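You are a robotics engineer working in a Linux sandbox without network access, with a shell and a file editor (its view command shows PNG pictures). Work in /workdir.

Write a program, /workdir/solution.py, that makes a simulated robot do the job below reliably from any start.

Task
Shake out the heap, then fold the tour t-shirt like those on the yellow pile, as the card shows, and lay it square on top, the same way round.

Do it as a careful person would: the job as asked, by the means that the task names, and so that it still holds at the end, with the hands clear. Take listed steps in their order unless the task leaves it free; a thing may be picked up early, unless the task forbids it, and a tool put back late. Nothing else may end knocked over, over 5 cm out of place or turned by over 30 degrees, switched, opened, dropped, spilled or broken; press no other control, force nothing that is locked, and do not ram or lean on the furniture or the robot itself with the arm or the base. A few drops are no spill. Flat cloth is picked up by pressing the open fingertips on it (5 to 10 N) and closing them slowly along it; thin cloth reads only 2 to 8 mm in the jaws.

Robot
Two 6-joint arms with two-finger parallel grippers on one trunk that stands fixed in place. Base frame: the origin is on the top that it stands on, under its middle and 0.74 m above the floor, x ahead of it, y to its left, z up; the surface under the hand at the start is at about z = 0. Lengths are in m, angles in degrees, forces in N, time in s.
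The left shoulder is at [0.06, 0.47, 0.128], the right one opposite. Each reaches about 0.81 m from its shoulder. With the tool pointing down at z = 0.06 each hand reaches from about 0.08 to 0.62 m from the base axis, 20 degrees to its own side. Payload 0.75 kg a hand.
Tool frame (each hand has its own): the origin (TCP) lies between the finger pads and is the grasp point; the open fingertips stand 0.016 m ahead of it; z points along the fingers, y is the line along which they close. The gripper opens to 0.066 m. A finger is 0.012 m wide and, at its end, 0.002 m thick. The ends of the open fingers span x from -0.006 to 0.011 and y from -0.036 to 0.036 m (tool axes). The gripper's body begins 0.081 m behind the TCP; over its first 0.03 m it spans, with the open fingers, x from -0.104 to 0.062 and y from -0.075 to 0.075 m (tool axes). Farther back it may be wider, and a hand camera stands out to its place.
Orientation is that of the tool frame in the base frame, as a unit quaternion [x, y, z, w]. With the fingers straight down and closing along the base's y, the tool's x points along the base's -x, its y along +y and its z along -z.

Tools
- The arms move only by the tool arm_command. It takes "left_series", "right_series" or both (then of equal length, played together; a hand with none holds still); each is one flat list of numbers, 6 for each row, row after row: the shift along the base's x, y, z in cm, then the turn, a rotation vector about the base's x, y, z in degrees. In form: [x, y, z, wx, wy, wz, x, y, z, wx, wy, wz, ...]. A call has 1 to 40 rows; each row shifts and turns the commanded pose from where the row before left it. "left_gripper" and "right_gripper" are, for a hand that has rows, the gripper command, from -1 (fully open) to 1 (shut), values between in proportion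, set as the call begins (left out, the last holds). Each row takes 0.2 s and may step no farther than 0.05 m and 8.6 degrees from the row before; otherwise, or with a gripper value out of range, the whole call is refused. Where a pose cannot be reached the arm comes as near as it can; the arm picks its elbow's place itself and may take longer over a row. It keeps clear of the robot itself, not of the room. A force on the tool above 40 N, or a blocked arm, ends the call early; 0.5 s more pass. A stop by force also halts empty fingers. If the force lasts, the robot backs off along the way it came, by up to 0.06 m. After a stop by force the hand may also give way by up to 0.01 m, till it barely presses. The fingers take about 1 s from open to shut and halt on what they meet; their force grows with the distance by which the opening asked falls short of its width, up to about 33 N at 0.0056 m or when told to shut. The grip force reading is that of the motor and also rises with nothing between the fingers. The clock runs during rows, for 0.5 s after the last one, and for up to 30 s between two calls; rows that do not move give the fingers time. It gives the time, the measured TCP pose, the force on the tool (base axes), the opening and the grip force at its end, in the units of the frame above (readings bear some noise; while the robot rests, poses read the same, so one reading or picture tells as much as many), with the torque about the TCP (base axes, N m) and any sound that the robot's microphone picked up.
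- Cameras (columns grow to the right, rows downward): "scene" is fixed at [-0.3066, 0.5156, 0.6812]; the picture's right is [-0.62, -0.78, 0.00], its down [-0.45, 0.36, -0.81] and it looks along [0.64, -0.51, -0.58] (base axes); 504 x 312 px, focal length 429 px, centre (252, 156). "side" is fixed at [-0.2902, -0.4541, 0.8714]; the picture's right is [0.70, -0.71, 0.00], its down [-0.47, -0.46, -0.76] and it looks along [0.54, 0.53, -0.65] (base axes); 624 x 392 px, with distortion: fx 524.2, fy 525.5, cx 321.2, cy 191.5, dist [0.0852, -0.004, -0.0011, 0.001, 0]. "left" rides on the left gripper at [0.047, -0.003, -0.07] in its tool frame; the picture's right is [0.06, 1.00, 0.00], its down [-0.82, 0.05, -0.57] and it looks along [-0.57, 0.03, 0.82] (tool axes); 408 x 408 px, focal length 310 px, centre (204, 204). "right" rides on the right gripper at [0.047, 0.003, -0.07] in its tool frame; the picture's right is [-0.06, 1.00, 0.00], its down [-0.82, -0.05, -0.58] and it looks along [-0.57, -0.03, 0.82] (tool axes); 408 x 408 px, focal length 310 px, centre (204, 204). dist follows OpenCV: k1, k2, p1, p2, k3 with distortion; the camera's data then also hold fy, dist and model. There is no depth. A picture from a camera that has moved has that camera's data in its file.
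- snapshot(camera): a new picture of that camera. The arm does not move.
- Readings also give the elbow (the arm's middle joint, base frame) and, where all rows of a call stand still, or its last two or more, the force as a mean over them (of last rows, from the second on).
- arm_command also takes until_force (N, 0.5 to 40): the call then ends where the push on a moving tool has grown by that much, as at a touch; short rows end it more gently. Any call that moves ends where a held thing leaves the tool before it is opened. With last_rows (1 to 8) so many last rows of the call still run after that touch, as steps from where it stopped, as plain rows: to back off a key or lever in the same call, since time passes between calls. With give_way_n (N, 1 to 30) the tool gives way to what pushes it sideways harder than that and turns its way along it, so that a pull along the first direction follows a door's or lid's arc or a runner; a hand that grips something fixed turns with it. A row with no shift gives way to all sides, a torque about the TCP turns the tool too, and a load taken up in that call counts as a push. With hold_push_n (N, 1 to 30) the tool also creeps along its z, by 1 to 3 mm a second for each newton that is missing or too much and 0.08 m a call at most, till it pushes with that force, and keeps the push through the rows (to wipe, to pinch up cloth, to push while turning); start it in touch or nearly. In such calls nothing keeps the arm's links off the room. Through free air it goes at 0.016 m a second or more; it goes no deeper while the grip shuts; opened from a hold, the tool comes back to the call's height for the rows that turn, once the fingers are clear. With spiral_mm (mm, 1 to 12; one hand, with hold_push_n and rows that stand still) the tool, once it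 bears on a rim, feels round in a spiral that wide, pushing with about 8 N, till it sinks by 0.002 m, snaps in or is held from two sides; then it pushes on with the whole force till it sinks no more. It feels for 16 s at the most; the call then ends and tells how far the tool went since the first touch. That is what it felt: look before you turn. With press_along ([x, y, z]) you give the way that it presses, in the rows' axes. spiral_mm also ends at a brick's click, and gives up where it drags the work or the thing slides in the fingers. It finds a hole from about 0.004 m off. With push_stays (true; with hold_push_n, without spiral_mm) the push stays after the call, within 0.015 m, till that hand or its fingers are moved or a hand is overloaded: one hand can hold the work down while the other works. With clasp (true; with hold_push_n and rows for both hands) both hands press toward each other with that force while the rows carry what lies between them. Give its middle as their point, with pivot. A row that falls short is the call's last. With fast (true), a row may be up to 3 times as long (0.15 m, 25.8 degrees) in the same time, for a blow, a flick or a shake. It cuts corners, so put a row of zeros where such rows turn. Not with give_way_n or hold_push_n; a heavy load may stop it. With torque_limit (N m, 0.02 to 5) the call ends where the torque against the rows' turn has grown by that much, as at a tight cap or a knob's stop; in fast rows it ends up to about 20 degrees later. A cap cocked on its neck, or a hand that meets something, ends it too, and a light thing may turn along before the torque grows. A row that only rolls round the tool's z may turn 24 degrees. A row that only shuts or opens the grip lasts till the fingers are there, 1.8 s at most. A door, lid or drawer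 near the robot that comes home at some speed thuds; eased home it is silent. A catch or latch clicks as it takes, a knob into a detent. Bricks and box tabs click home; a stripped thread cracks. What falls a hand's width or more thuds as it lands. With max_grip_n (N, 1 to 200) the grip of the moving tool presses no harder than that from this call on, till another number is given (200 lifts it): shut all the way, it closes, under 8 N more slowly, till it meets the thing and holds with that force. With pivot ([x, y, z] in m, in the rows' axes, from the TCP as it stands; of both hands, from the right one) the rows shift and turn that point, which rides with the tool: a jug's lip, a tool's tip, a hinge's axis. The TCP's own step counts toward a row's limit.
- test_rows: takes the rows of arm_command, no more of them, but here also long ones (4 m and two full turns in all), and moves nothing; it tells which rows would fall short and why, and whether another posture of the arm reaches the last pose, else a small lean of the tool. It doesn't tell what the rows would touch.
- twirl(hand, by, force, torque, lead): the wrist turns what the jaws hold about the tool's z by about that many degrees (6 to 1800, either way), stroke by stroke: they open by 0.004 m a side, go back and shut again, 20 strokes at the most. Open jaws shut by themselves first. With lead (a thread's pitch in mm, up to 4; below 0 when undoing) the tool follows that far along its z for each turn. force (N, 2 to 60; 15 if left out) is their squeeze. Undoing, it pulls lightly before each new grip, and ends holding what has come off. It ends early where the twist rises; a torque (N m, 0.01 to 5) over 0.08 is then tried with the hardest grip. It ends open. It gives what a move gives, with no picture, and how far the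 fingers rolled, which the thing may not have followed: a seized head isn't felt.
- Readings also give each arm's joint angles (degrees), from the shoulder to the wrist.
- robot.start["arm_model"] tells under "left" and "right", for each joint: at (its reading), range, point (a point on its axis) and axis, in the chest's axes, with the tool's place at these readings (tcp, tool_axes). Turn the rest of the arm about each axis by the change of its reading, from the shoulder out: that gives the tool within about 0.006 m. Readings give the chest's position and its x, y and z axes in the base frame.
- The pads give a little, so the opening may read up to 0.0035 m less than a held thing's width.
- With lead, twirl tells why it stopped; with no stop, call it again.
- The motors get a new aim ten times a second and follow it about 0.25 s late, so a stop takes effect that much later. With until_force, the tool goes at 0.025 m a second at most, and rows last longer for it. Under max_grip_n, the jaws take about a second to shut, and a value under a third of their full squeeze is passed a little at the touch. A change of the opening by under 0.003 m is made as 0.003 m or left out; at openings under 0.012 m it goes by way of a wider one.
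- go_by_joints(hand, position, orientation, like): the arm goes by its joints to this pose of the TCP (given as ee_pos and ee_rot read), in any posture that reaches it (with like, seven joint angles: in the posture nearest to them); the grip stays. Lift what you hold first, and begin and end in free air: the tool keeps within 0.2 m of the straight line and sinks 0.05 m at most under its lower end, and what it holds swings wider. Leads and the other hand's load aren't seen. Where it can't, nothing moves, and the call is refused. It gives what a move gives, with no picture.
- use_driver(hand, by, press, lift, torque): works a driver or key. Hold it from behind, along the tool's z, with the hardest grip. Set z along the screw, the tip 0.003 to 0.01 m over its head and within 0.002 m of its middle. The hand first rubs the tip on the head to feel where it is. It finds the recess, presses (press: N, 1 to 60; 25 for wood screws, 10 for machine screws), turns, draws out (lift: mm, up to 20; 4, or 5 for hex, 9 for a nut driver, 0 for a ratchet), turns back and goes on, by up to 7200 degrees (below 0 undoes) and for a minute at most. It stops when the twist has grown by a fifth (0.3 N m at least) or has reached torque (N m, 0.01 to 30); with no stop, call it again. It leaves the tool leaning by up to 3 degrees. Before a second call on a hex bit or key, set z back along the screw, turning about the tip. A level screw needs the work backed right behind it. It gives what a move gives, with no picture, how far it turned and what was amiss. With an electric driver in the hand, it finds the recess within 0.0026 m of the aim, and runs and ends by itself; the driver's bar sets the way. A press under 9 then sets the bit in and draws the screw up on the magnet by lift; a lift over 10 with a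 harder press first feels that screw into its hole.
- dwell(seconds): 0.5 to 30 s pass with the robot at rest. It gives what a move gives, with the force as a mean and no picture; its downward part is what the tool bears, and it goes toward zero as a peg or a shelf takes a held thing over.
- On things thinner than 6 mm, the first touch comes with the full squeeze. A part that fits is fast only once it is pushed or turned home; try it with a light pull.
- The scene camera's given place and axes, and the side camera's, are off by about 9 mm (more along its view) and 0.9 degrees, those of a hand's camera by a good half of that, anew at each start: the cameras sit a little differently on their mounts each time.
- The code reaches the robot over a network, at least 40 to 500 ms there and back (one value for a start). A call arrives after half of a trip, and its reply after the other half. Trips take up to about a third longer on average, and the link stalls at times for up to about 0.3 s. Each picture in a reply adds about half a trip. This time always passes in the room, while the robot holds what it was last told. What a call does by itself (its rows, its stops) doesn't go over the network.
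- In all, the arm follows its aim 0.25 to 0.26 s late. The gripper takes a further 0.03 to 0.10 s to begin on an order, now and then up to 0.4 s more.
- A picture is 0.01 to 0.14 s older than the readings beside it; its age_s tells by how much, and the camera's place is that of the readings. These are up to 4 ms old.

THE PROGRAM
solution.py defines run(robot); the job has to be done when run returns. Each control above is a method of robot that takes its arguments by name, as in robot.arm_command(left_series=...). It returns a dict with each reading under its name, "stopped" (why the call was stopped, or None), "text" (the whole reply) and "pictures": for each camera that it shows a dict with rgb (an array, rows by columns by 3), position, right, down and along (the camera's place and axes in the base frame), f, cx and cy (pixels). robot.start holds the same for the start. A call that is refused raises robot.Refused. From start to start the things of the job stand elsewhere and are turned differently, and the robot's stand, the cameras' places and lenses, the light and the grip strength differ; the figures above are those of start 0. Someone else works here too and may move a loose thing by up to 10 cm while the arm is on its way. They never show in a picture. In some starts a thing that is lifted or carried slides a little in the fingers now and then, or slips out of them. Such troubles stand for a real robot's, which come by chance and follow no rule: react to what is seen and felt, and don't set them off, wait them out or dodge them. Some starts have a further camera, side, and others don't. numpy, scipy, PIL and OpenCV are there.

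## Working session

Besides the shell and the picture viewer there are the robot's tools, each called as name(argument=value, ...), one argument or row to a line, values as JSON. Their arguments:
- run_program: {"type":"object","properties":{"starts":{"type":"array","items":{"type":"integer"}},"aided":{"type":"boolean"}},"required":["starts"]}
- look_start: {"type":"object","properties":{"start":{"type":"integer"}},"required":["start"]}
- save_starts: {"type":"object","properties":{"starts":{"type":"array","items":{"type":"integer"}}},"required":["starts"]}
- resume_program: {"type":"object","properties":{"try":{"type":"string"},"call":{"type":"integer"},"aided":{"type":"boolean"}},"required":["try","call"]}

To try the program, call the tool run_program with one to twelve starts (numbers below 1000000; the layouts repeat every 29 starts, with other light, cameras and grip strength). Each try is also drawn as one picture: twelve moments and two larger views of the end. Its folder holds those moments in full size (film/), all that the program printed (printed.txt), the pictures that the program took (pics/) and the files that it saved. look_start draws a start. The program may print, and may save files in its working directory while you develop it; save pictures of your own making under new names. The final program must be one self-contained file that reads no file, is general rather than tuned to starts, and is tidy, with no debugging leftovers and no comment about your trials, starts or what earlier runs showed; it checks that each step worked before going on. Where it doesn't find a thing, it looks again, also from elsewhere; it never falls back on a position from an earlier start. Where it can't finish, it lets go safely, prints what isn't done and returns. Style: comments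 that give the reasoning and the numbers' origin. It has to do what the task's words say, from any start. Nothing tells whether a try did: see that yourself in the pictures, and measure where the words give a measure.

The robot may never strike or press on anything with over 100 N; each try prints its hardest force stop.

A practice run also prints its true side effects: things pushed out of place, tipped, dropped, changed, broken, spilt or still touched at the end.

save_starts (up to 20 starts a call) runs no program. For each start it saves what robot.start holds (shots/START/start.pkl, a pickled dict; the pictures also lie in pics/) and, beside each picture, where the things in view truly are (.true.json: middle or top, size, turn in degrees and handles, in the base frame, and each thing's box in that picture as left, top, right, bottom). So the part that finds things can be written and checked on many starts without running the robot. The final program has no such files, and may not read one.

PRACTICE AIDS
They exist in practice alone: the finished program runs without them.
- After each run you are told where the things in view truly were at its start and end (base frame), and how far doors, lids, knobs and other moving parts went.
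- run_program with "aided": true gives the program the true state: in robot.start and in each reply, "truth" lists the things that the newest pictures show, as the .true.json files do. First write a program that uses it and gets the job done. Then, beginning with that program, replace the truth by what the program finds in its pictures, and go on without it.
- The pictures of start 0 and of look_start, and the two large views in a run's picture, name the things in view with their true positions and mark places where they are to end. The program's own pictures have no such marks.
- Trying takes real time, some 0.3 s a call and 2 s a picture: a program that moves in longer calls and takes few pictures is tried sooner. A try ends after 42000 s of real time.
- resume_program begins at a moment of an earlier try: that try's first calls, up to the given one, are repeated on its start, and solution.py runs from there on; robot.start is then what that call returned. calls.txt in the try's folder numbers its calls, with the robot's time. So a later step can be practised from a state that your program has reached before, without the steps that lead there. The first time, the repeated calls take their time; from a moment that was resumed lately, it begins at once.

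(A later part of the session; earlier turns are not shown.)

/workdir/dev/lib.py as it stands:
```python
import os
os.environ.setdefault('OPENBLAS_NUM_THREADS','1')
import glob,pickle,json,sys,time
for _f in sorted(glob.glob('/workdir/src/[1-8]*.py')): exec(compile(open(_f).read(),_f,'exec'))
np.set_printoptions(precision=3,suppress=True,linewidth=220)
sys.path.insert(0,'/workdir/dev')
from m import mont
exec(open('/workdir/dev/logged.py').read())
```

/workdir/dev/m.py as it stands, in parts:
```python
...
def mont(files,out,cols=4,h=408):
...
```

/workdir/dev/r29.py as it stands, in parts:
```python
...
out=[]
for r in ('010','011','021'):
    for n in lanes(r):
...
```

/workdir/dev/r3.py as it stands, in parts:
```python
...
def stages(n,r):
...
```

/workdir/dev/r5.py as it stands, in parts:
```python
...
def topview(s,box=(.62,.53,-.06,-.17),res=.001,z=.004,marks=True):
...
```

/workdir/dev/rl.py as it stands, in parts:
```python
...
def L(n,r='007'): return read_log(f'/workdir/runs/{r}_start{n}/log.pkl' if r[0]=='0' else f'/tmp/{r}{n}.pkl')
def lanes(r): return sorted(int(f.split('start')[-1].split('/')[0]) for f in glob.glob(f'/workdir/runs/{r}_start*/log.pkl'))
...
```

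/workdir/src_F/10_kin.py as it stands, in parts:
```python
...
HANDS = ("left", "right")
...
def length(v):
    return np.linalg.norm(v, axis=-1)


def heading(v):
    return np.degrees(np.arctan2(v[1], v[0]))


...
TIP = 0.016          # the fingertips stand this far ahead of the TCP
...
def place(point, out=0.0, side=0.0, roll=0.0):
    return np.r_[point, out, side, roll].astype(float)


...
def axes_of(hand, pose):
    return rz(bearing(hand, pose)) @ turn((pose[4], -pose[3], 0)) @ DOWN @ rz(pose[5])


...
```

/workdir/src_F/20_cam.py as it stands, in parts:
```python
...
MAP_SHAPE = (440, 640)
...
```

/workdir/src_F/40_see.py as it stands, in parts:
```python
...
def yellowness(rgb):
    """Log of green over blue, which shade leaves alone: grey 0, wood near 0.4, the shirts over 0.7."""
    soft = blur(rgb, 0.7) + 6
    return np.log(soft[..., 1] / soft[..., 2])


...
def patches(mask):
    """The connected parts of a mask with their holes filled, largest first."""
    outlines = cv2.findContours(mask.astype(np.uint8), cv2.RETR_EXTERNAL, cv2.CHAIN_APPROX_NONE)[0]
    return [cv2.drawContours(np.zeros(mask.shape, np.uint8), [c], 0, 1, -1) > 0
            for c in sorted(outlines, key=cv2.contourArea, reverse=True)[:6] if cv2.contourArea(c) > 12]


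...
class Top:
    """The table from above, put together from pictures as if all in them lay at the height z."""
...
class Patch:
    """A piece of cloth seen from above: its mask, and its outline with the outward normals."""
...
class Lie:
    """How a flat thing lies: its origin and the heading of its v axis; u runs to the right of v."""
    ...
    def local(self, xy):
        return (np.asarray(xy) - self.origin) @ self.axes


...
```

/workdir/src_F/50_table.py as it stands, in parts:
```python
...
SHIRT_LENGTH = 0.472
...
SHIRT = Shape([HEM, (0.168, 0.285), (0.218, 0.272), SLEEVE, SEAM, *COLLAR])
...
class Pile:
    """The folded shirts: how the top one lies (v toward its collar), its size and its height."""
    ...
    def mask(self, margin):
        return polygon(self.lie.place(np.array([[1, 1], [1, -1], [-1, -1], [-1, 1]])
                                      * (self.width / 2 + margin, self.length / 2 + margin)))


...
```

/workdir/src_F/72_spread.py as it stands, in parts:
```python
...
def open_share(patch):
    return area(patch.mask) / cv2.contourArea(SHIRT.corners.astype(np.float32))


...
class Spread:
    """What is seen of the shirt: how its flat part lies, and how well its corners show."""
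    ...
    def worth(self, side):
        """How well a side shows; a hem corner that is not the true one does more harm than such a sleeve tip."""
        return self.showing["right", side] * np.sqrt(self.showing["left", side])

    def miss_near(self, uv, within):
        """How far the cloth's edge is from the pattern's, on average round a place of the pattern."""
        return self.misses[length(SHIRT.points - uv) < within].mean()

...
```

View /workdir/view/a.jpg

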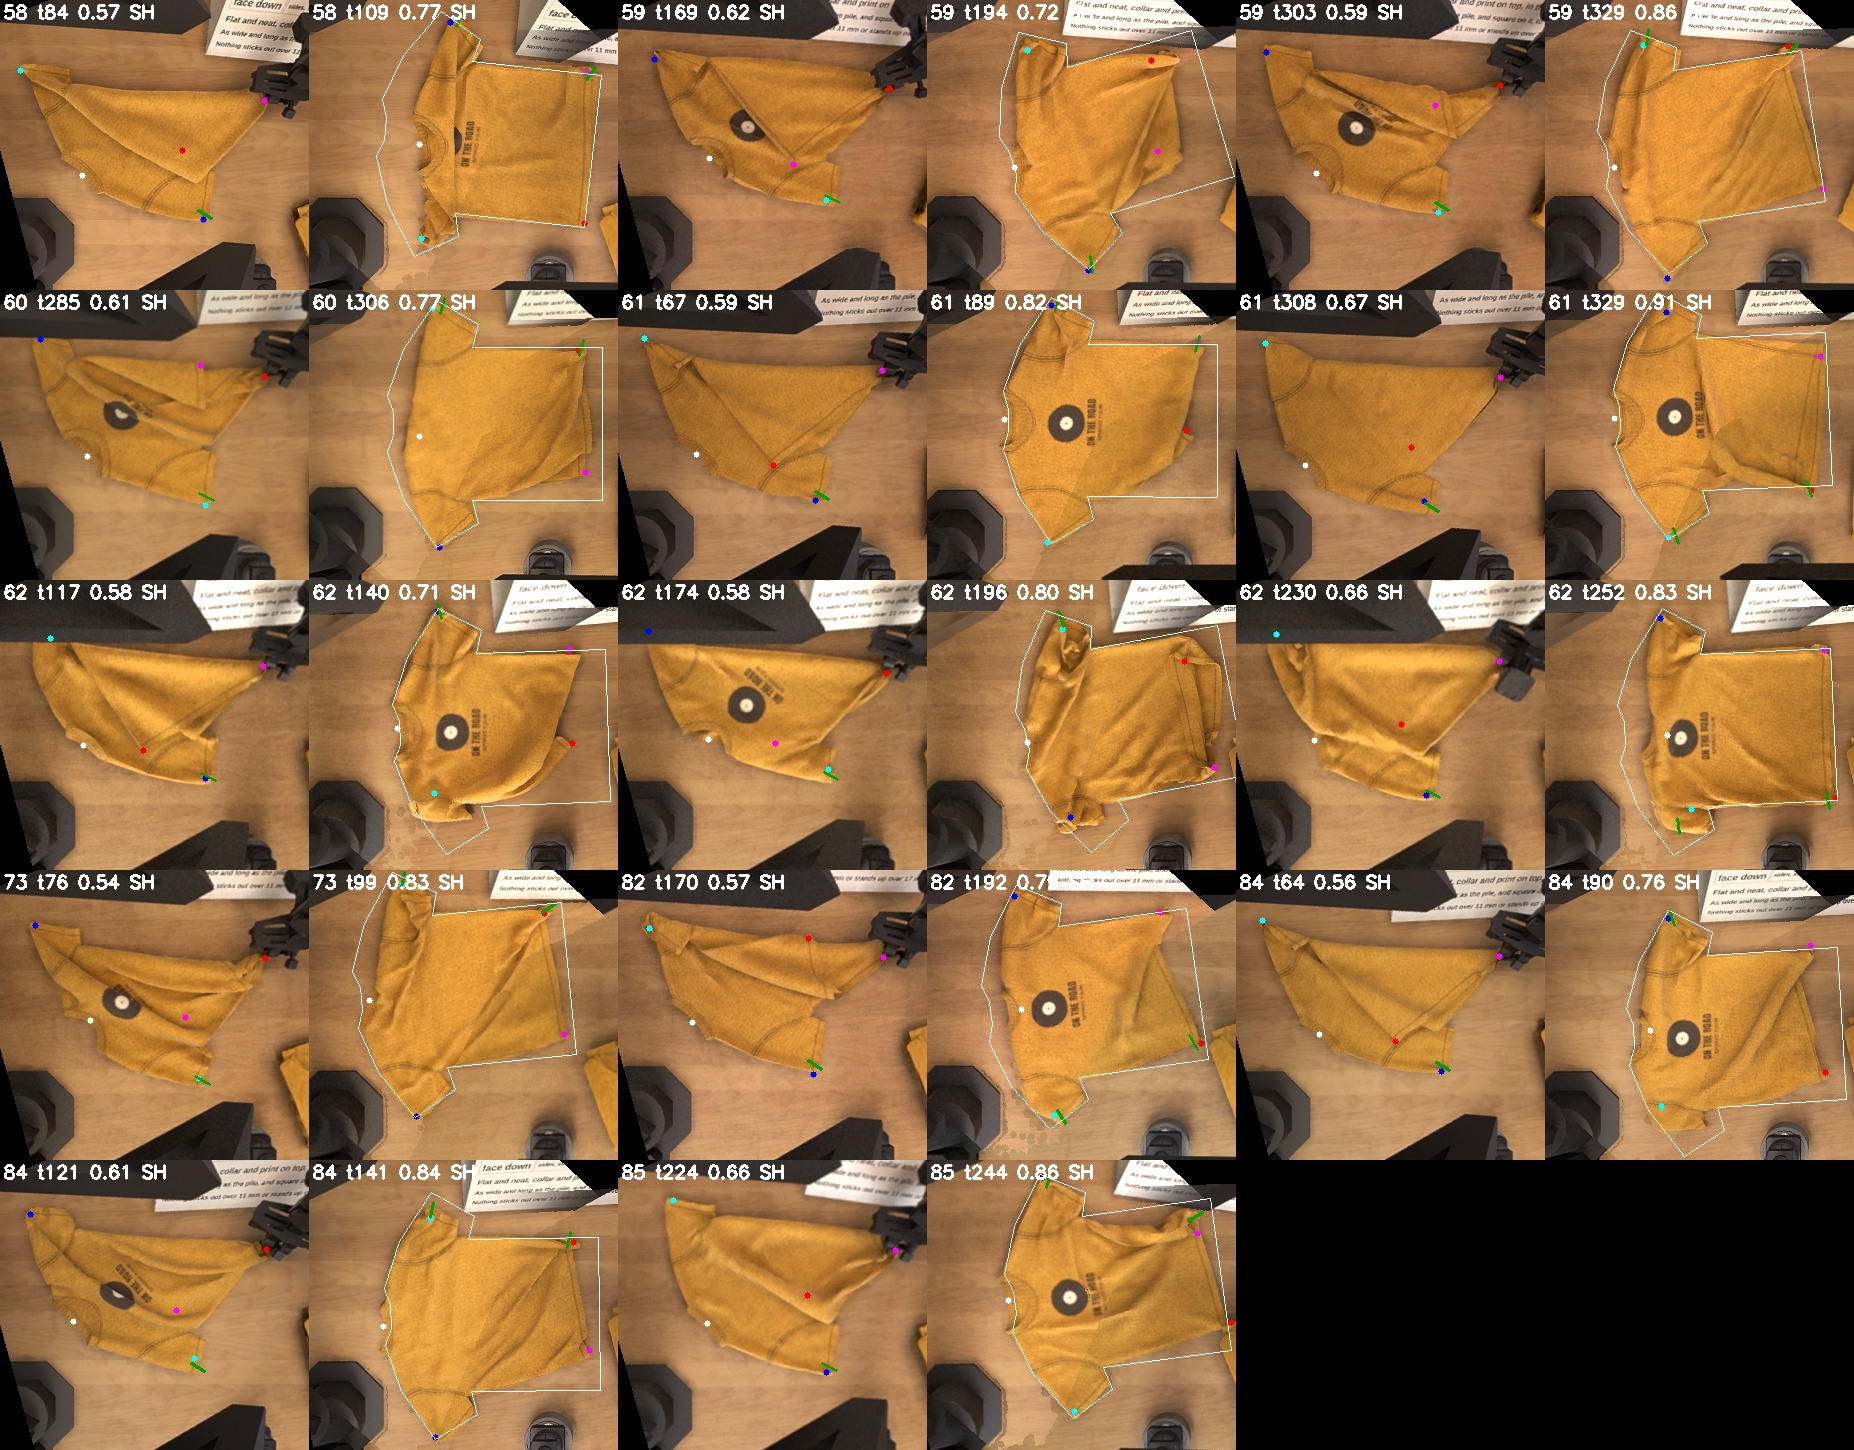

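```bash
cd /workdir; diff src_E/72_spread.py src/72_spread.py
```

```text
12a13,15
> WHOLE_TRAIL = DIAGONAL - 2 * CORNER_GRIP - 0.036      # hems and cuffs curl, which takes some 3 cm off
> CUFF = length(SLEEVE - (0.218, 0.272))
> SIDE_TILT = 0.07
19a23,31
> def cuff_step(patch, frame):
>     """The steepest step in how far cloth reaches back from the hands' line, positive if it falls off to the right."""
>     u, v = frame.local(patch.points).T
>     reach = np.array([np.max(-u[abs(v - s) < 0.004], initial=0) for s in np.arange(-0.23, 0.201, 0.005)])
>     # Steps are taken over 5 cm. The free sleeve lies 0.25 to 0.33 m back; steps nearer to the hands are pleats.
>     steps = (reach[10:] - reach[:-10]) * (np.maximum(reach[10:], reach[:-10]) > 0.21)
>     return steps[abs(steps).argmax()]
> 
> 
34,42c46,50
<         for key, due in self.due.items():
<             self.find_corner(key, due)
< 
<     def find_corner(self, key, due, within=0.09):
<         """Note the tip that stands for a corner, and from 0 to 1 how near its place and how square it is."""
<         hand, side = key
<         tip = self.patch.tip_toward(self.lie.axes @ (OUTWARD[hand] * (side, 1)), due, within)
<         self.tips[key] = due if tip is None else tip
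<         self.showing[key] = 0 if tip is None else np.exp(-(1.5 * length(tip - due) / within)**2) * self.patch.squareness(tip)
---
>         for (hand, side), due in self.due.items():
>             # A corner shows from 0 to 1, by how near its place and how square the tip is that stands for it.
>             tip = patch.tip_toward(self.lie.axes @ (OUTWARD[hand] * (side, 1)), due, 0.09)
>             self.tips[hand, side] = due if tip is None else tip
>             self.showing[hand, side] = 0 if tip is None else np.exp(-(length(tip - due) / 0.06)**2) * patch.squareness(tip)
48,50d55
<     def corner_near(self, xy):
<         return min(self.due, key=lambda key: length(self.due[key] - xy))
< 
77c82,83
<         self.progress = []      # how much of the outline matched before each lay by a side
---
>         self.lays = 0           # by a side, since the shirt last hung from one hand
>         self.before = []        # its roughness before each of those by the side that is held now
134c140
<     def stretch(self, spot):
---
>     def stretch(self, spot, least=WHOLE_TRAIL):
136c142,143
<         self.progress = []
---
>         self.job.check_time()
>         self.lays, self.before = 0, []
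141,144c148,149
<             # Hems and cuffs curl, which takes some 3 cm off a trail.
<             whole = length(spot.inner - self.laid[0]) > DIAGONAL - 2 * CORNER_GRIP - 0.036
<             if (whole or not tries_left) and self.took({"right": spot}):
<                 self.lay_by_ends(DIAGONAL)
---
>             if (length(spot.inner - self.laid[0]) > least or not tries_left) and self.took({"right": spot}):
>                 self.lay_by_ends()
145a151,155
>             least = WHOLE_TRAIL
> 
>     def stretch_from_sleeve(self, spot):
>         """From a sleeve the opposite hem corner hangs lowest, even if the sleeve's tip is folded in."""
>         self.stretch(spot, WHOLE_TRAIL - 0.035)
167,168c177,178
<             tilt = 0.07 * min(height, 1) * squared
<             move.to(self.hands.pair(np.array([x, y]), way, span, height * depth, tilt, squared=squared),
---
>             tilt = SIDE_TILT * min(height, 1) * squared
>             move.to(self.hands.pair(np.array([x, y]), way, span, height * depth + (0.07 - SIDE_TILT) * min(height, 1) * squared / 2, tilt, squared=squared),
174,175c184,185
<     def lay_by_ends(self, apart):
<         """Lay the shirt down toward the card by two corners that are so far apart."""
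---
>     def lay_by_ends(self):
>         """Lay the shirt down toward the card by the ends of a diagonal."""
177c187
<         span = min(length(held["left"] - held["right"]) + 0.015, apart - 2 * CORNER_GRIP)
---
>         span = min(length(held["left"] - held["right"]) + 0.015, DIAGONAL - 2 * CORNER_GRIP)
183,190c193,205
<         """Laid down by a diagonal, the shirt shows its free sleeve; the right hand keeps what it has."""
<         seen = Spread(self.job.look_past_right_hand())
<         left, right = map(seen.corner_near, self.laid)
<         if not seen.recognised:
<             return
<         if right[0] == "right":
<             # That is a hem corner, and the free sleeve is on its side.
<             if seen.showing["left", right[1]] > 0.2 and self.took({"left": self.side_spots(seen, right[1])["left"]}):
---
>         """Laid down by a diagonal, the shirt shows its free sleeve, whose cuff faces the hem corner that is held."""
>         patch, (left, right) = self.job.look_past_right_hand(), self.laid
>         frame = Lie((left + right) / 2, heading(left - right))
>         step = cuff_step(patch, frame)
> 
>         def farthest_back(slant, line=None):
>             tip = patch.tip_toward(frame.axes @ toward(180 + slant))
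>             return corner_spot(tip, patch.outward_at(tip), line)
> 
>         if step > 0.85 * CUFF:
>             # The right hand has the hem corner and keeps it; with the free sleeve, that makes a side.
>             spots = {"left": farthest_back(22, heading(farthest_back(22).inner - right)), "right": Spot(right, 0, 0, [])}
>             if self.took({"left": bound_for(spots, self.side_ends())["left"]}):
192,205c207,211
<             return
<         if left[0] == "right":
<             # That is a sleeve. Pleats shorten the free one, so it is looked for farther round its place.
<             free = "left", -right[1]
<             seen.find_corner(free, seen.due[free], 0.13)
<             if seen.showing[free] < 0.1 or not self.took({"left": seen.spot(*free)}):
<                 return
<             self.lay_by_ends(2 * SLEEVE[0])
<         # Laid down by both sleeves, the shirt shows its hem, and the left hand takes over the right one's sleeve.
<         seen = Spread(self.job.look())
<         sleeve = seen.corner_near(self.laid[1])
<         seen.find_corner(sleeve, self.laid[1] - (0, CORNER_GRIP), 0.07)
<         if sleeve[0] == "left" and seen.recognised:
<             self.by_side(seen, sleeve[1], least=0.2, slack=0.045)
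---
>         elif step < -0.65 * CUFF:
>             # The ends are the wrong way round for that.
>             self.stretch_from_sleeve(farthest_back(-40))
>         else:
>             self.stretch(farthest_back(0))
215,216c221,222
<     def lay_by_side(self, slack=0.02):
<         """Lay the shirt out by a side, drawing so much slack out of it."""
---
>     def lay_by_side(self):
>         """Lay the shirt out by a side, drawing up to 2 cm of slack out of it."""
219c225
<         span = min(length(held["left"] - held["right"]) + slack, length(line) + 0.006)
---
>         span = min(length(held["left"] - held["right"]) + 0.02, length(line) + 0.006)
224,231d229
<     def by_side(self, seen, side, least=0.3, slack=0.02):
<         """Lay the shirt out by a side, if its corners show well enough."""
<         if seen.worth(side) < least or not self.took(self.side_spots(seen, side)):
<             return False
<         self.progress.append(seen.matched)
<         self.lay_by_side(slack)
<         return True
< 
234,235c232,235
<         # That is wanted when the print is up, and worth a try when the last two lays gained nothing.
<         stuck = len(self.progress) > 1 and np.ptp(self.progress[-2:] + [seen.matched]) < 0.12
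---
>         # That is wanted when the print is up. It also helps when two lays have gained
>         # little, since a pleat at a corner is taken up again with each pinch of that corner.
>         rough = min(seen.roughness(), 3)
>         stuck = len(self.before) > 1 and rough > 0.8 * self.before[-2]
237,238c237,242
<         sides = sorted((1, -1), key=lambda s: -seen.worth(s) * ((3 if stuck else 1.7) if s == wanted else 1))
<         return len(self.progress) < 8 and any(self.by_side(seen, side) for side in sides)
---
>         for side in sorted((1, -1), key=lambda s: -seen.worth(s) * ((3 if stuck else 1.7) if s == wanted else 1)):
>             if self.lays < 8 and seen.worth(side) > 0.3 and self.took(self.side_spots(seen, side)):
>                 self.lays, self.before = self.lays + 1, self.before + [rough] if side == 1 else []
>                 self.lay_by_side()
>                 return True
>         return False
241d244
<         """From a sleeve's tip, the opposite hem corner hangs lowest."""
245c248
<                 self.stretch(spot)
---
>                 self.stretch_from_sleeve(spot)
261c264
<         return (seen.roughness() < np.clip(0.84 + 0.08 * len(self.progress), 1, 1.3) and not seen.face_up
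---
>         return (seen.roughness() < np.clip(0.84 + 0.08 * self.lays, 1, 1.3) and not seen.face_up
278c281
<                 self.laid, self.progress = [], []
---
>                 self.laid, self.lays, self.before = [], 0, []
284,285c287
<             except Missed as miss:
<                 self.job.troubled(miss)
---
>             except Missed:
```

```bash
cd /workdir/dev; cat > r38.py <<'EOF'
# all side lays: span at release, true material distance held, result
from r5 import *
rows=[]
for r in ('010','011','021','022'):
  for n in lanes(r):
    G=L(n,r); prev=None; rel=None; pin={}; kind=None; V={}
    for k,t,w,a,rep in G:
        if k!='note': continue
        if a[0]=='variant': V=rep['V']
        if a[0]=='pinch': pin.update({h:rep['pose'][h] for h in rep['w']})
        if a[0]=='release': rel=rep
        if a[0]=='look' and rep.get('truth') and 'own_corners' in rep['truth']:
            tr=rep['truth']
            if a[1]=='spread' and rel is not None and rel['w']['left']>0 and rel['w']['right']>0 and rel['w']['left']<.01 and len(pin)==2:
                tip=lambda h,p:(p[:3]+TIP*axes_of(h,p)[:,2])[:2]
                l,q=tip('left',rel['pose']['left']),tip('right',rel['pose']['right']); sp=length(l-q)
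                if sp<.42 and l[0]>.45:
                    C=np.array(tr['own_corners'])[:,:2]; i=length(C-l).argmin(); j=length(C-q).argmin()
                    if (i,j) in((2,1),(3,0)): rows.append((r,n,t,prev,sp,length(C[i]-C[j]),length(tip('left',pin['left'])-tip('right',pin['right'])),tr['lies_open'],V.get('SIDE_TILT',.07)))
            if a[1] in('spread','keep'): prev=(a[1],tr['lies_open']); rel=None if a[1]=='spread' else rel
for first in(1,0):
    print('first' if first else 'later')
    for r in ('010','011','021','022'):
        print(r,' '.join('%d/%d:%.0f%s'%(x[6]*1e3,x[4]*1e3,x[7]*100,'t' if x[8]<.07 else '') for x in rows if x[0]==r and (x[3][0]=='keep')==first))
pickle.dump(rows,open('/tmp/lays.pkl','wb'))
EOF
python3 r38.py
```

```text
first
010 317/361:88 166/304:89 269/361:83 322/352:92 262/339:91 268/361:87 255/339:84 237/337:94 253/352:86 286/361:91
011 300/338:87 260/361:91 126/278:63 329/316:95 124/325:90 115/318:85 294/304:83 205/331:85 133/334:85 269/340:94
021 120/298:84 138/328:86 126/318:90 170/322:91 117/268:71 165/321:88 215/361:92 175/332:84
022 149/304:77 233/297:72t 134/319:86t 121/320:77 187/319:82t 181/350:91t 122/294:71 264/287:80 127/338:83 176/330:83t 129/306:79t 154/294:76 190/324:84 131/311:86t
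later
010 346/361:96 277/297:76 309/329:94 352/361:93 349/361:97 356/361:97 348/361:98 350/361:82 349/361:90 336/356:95 327/347:90 346/361:98 336/356:90 357/361:95 355/361:99 329/349:95 313/333:87 346/361:95 331/351:88 355/361:93
011 355/361:94 340/360:91 341/361:92 352/361:98 355/361:90 352/361:96 357/361:96 353/361:89 333/353:95 323/343:88 329/349:91 358/361:95 345/361:87 348/361:92 333/353:95
021 314/334:92 351/361:95 342/361:87 351/361:89 354/361:86 358/361:90 352/361:90 357/361:95 329/349:95 322/342:91 329/349:91 313/333:97 336/356:94 362/361:96 308/328:89 333/353:97 351/361:93 360/361:94 355/361:92 256/301:90 305/325:86 312/332:89 319/339:92 322/342:93 333/353:90 356/361:94 360/361:97
022 310/330:96 340/360:94 327/347:89t 342/361:91t 313/333:93 316/336:89t 321/341:91t 329/349:93t 332/352:92t 332/352:95t 335/355:95t 334/354:89t 346/361:92t 306/326:91t 314/334:92t 337/357:95t 336/356:90t 329/349:85 312/332:80 331/351:94 323/343:92t 341/361:92t 352/361:94t 328/348:95t 304/324:88 325/345:88 325/345:94 330/350:89t 329/349:93t 350/361:97t 371/361:98t
```

```bash
cd /workdir/dev; python3 r37.py "['022','011','021']" SS,HS
```

```text
48
```

View /workdir/view/a.jpg

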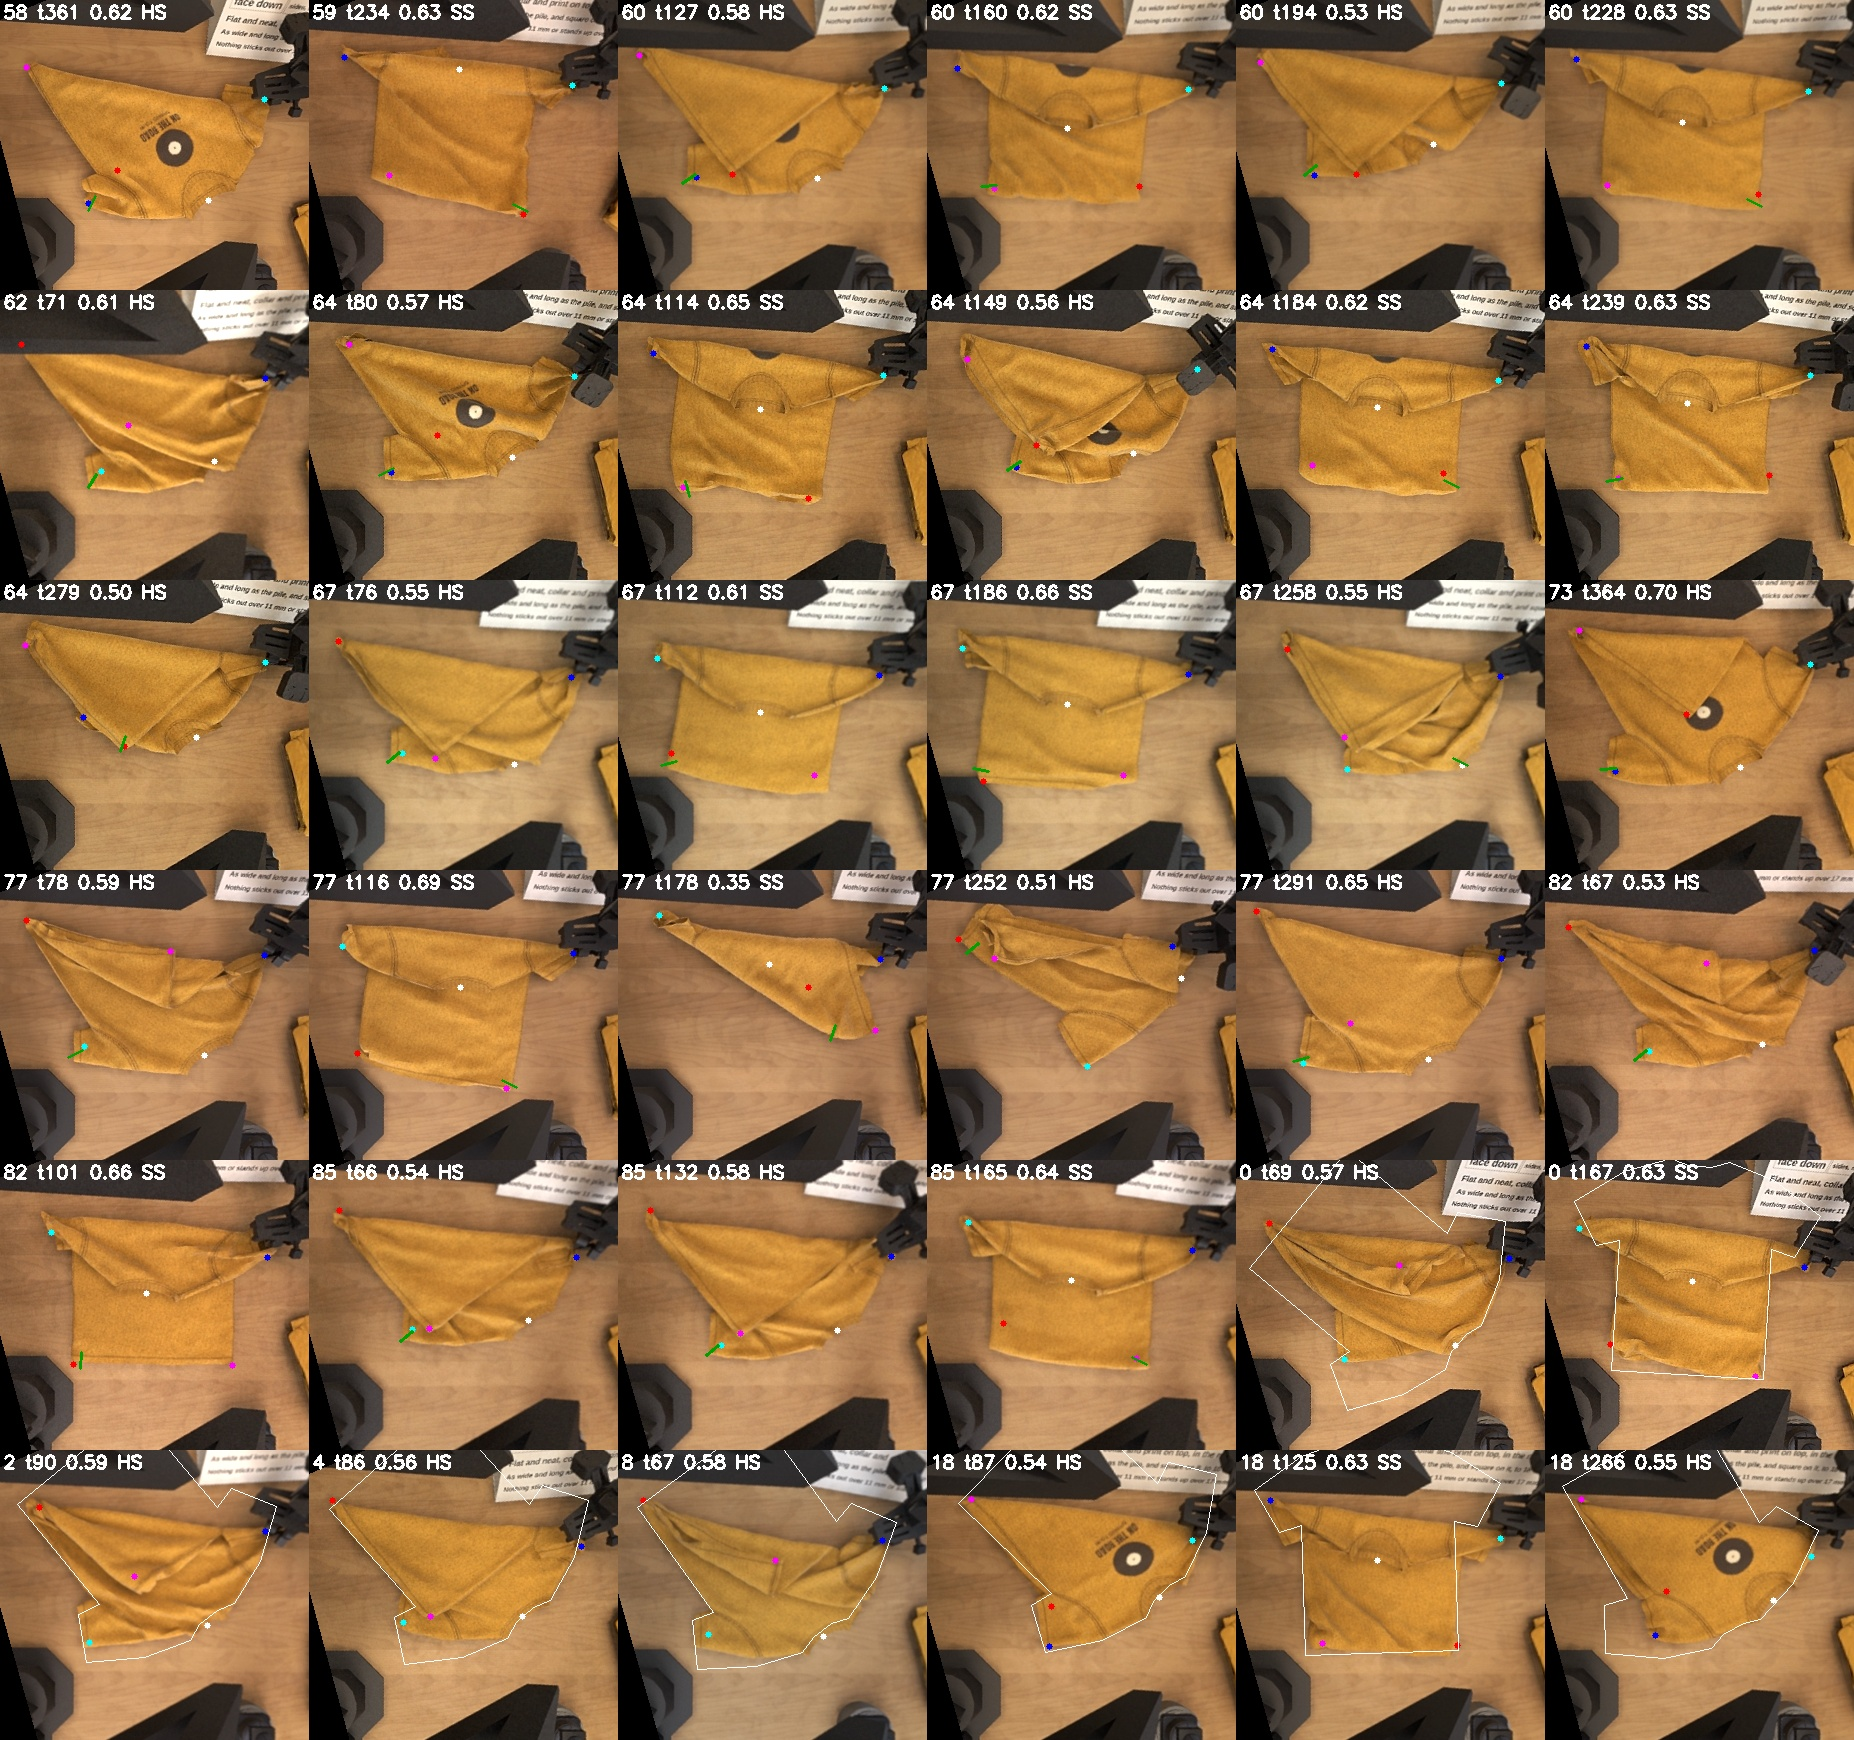

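```bash
cd /workdir/dev; cat > r39.py <<'EOF'
# r39.py "filter" : results of side lays from /tmp/lays.pkl
from r5 import *
rows=[x for x in pickle.load(open('/tmp/lays.pkl','rb')) if eval(sys.argv[1],dict(r=x[0],n=x[1],first=x[3][0]=='keep',span=x[4],o=x[7],tilt=x[8]))]; ims=[]; cache=(None,None)
for x in rows[:30]:
    if cache[0]!=x[:2]: cache=(x[:2],stages(x[1],x[0]))
    s=[s for s in cache[1] if s['t']==x[2]][0]
    im,q=topview(s,(.60,.50,-.02,-.13),res=.0019)
    P=[p for p in s['P'] if p.name in HANDS]; T=Top([(p,yellowness(p.rgb)-s['wood'][p.name]) for p in P],.003)
    cv2.polylines(im,[np.array([q(p) for p in s['lie'].place(SHIRT.corners)])],True,(255,255,255),1)
    cv2.putText(im,'%d t%.0f %.2f r%.1f s%d'%(x[1],s['t'],x[7],min(s['rep'].get('rough',0),9),x[4]*1e3),(3,18),0,.55,(255,255,255),2); ims.append(im)
print(len(rows)); mont(ims,'/workdir/view/a.jpg',6,326)
EOF
python3 r39.py "r in('021','011') and not first and span>.345"
```

```text
32
```

View /workdir/view/a.jpg

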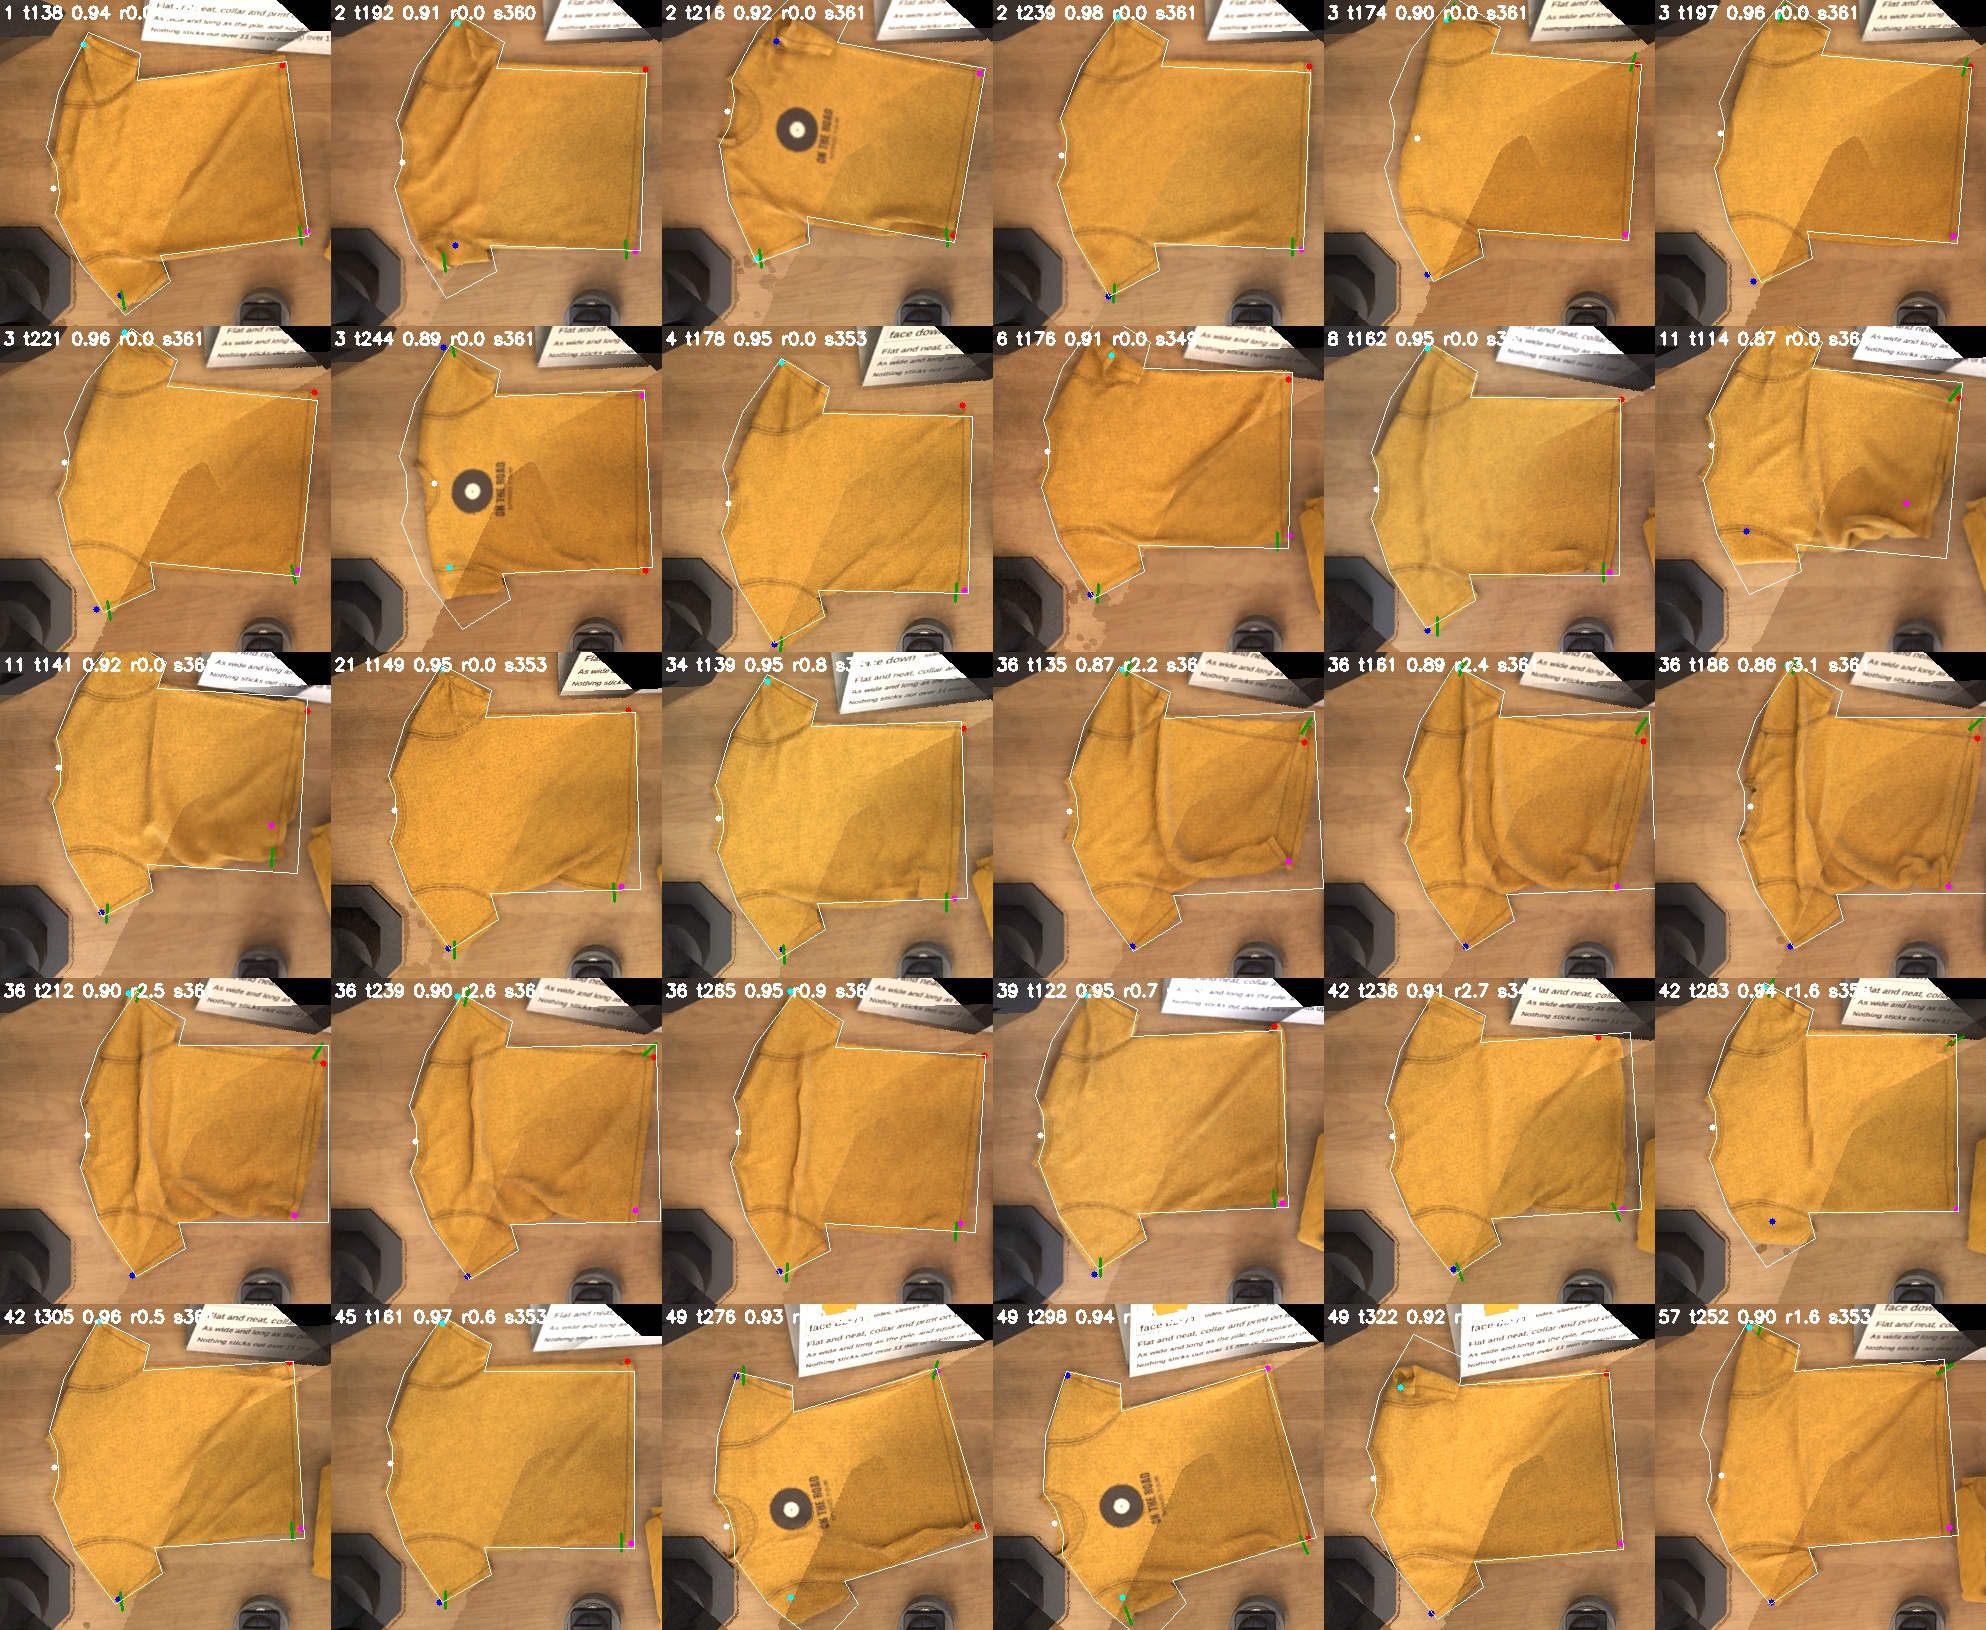

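```bash
cd /workdir/dev; cat > r40.py <<'EOF'
# features of all side lays
from r5 import *
rows=pickle.load(open('/tmp/lays.pkl','rb')); cache=(None,None); out=[]
for x in rows:
    if x[0]=='010': continue
    if cache[0]!=x[:2]:
        G=L(x[1],x[0]); pl=[e[4] for e in G if e[0]=='note' and e[3][0]=='pile'][0]; del G; cache=(x[:2],stages(x[1],x[0]))
    s=[s for s in cache[1] if s['t']==x[2]][0]
    P=[p for p in s['P'] if p.name in HANDS]; T=Top([(p,yellowness(p.rgb)-s['wood'][p.name]) for p in P],.003)
    p=Pile.__new__(Pile); p.lie=Lie(pl['origin'],pl['way']); p.width,p.length,p.height=pl['size']
    pa=Patch(patches(T.yellow&~p.mask(.015))[0],T); S=Spread(pa)
    f=[(1.04-open_share(pa))/.065,S.miss_near((0,SHIRT_LENGTH),.13)/.013,S.miss_near((0,0),.1)/.008]+[length(S.tips[k]-d)/.032 if S.showing[k] else 9 for k,d in S.due.items()]
    out.append((x,f,S.face_up,S.worth(1),S.worth(-1),np.packbits(pa.mask),np.packbits(T.bare),np.packbits(T.yellow),pl['layout'],s['tr']))
pickle.dump(out,open('/tmp/lays2.pkl','wb'))
print('area collar hem',list(S.due))
for tag,c in(('first',lambda x:x[3][0]=='keep'),('.07',lambda x:x[3][0]!='keep' and x[8]==.07),('.04',lambda x:x[3][0]!='keep' and x[8]<.07)):
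    F=np.array([o[1] for o in out if c(o[0])]); print(tag,len(F),'med',np.median(F,0).round(2),'bad',(F>1.1).mean(0).round(2),'ready',(F.max(1)<1.1).mean())
print('worth first',sorted(round(o[3],2) for o in out if o[0][3][0]=='keep'))
EOF
python3 r40.py; sed -i "s/for r in ('010','011','021')/for r in ('010','011','021','022')/" r29.py; python3 r29.py; cat > r41.py <<'EOF'
from rl import *
K=pickle.load(open('/tmp/keep.pkl','rb')); NM=['H','H','S','S','N']; U=lambda b:np.unpackbits(b)[:MAP_SHAPE[0]*MAP_SHAPE[1]].reshape(MAP_SHAPE)>0; R={}
for k in K:
    T=Top.__new__(Top); T.bare=U(k['bare']); T.yellow=U(k['yellow']); pa=Patch(U(k['mask']),T); l,r=[k['pose'][h][:2] for h in HANDS]; fr=Lie((l+r)/2,heading(l-r))
    C=np.array(k['tr']['own_corners']+[k['tr']['neck']])[:,:2]; kind=''.join(NM[length(C-p).argmin()] if length(C-p).min()<.06 else '?' for p in(l,r))
    u,v=fr.local(pa.points).T; reach=np.array([np.max(-u[abs(v-s)<.004],initial=0) for s in np.arange(-.23,.201,.005)]); st=(reach[10:]-reach[:-10])*(np.maximum(reach[10:],reach[:-10])>.21)
    R.setdefault(kind,[]).append('%d/%d'%(st.max()*1e3,st.min()*1e3))
for k in R: print(k,*R[k])
EOF
python3 r41.py
```

```text
area collar hem [('left', 1), ('left', -1), ('right', 1), ('right', -1)]
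first 32 med [2.43 0.78 2.57 0.39 0.34 0.8  1.51] bad [0.94 0.38 0.69 0.03 0.25 0.34 0.66] ready 0.0625
.07 51 med [1.07 0.47 0.48 0.2  0.24 0.33 0.64] bad [0.47 0.16 0.29 0.08 0.2  0.1  0.27] ready 0.37254901960784315
.04 22 med [1.11 0.47 1.57 0.25 0.26 0.56 1.3 ] bad [0.5  0.05 0.77 0.   0.09 0.09 0.59] ready 0.13636363636363635
worth first [np.float64(0.03), np.float64(0.14), np.float64(0.18), np.float64(0.19), np.float64(0.19), np.float64(0.19), np.float64(0.24), np.float64(0.35), np.float64(0.35), np.float64(0.42), np.float64(0.43), np.float64(0.47), np.float64(0.47), np.float64(0.49), np.float64(0.5), np.float64(0.55), np.float64(0.56), np.float64(0.56), np.float64(0.58), np.float64(0.62), np.float64(0.64), np.float64(0.64), np.float64(0.64), np.float64(0.65), np.float64(0.67), np.float64(0.69), np.float64(0.77), np.float64(0.78), np.float64(0.82), np.float64(0.83), np.float64(0.84), np.float64(0.86)]
141
HS 57/-97 91/-168 43/-154 61/-154 53/-156 55/-106 49/-130 57/-162 67/-125 49/-162 71/-136 75/-92 39/-51 63/-174 45/-138 67/-176 65/-146 94/-142 39/-122 47/-126 57/-158 59/-146 47/-71 61/-130 61/-168 47/-132 37/-134 61/-168 75/-116 43/-32 35/-124 122/-103 83/-193 61/-159 53/-97 77/-189 37/-138 57/-110 55/-136
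?H 77/-15 192/-39 69/-16 154/-37 81/-27 55/-39 120/-78 87/-73 142/-43 67/-37 67/-29 59/-71 83/-25 61/-27
HH 63/-15
SH 164/-79 198/-79 229/-92 213/-61 152/-63 192/-59 198/-68 223/-55 195/-53 130/-64 154/-49 156/-65 190/-67 184/-58 192/-65 217/-85 212/-81 196/-51 253/-55 174/-25 209/-55 154/-73 166/-61 221/-75 174/-63 198/-51 194/-77 176/-32 166/-57 178/-62 204/-53 172/-53 192/-53 190/-55 210/-63 219/-58 211/-69 194/-58 213/-60 174/-56 210/-85 184/-67 186/-49 199/-72 182/-65 45/-57 210/-94
HN 45/-45 0/0 41/-61 45/-57
SS 18/-222 249/-226 217/-212 8/-158 247/-233 229/-240 241/-237 244/-267 228/-207 219/-224 219/-224 207/-251 258/-100 0/0 223/-237 225/-199
H? 33/-79 35/-59 61/-172 33/-67
?? 85/-69 128/-80 101/-84
NH 121/-67 85/-71 142/-16
?N 0/0 0/0
?S 65/-90 0/0 57/-61 144/-138 31/-77
N? 75/-33 78/-33
S? 138/-53
```

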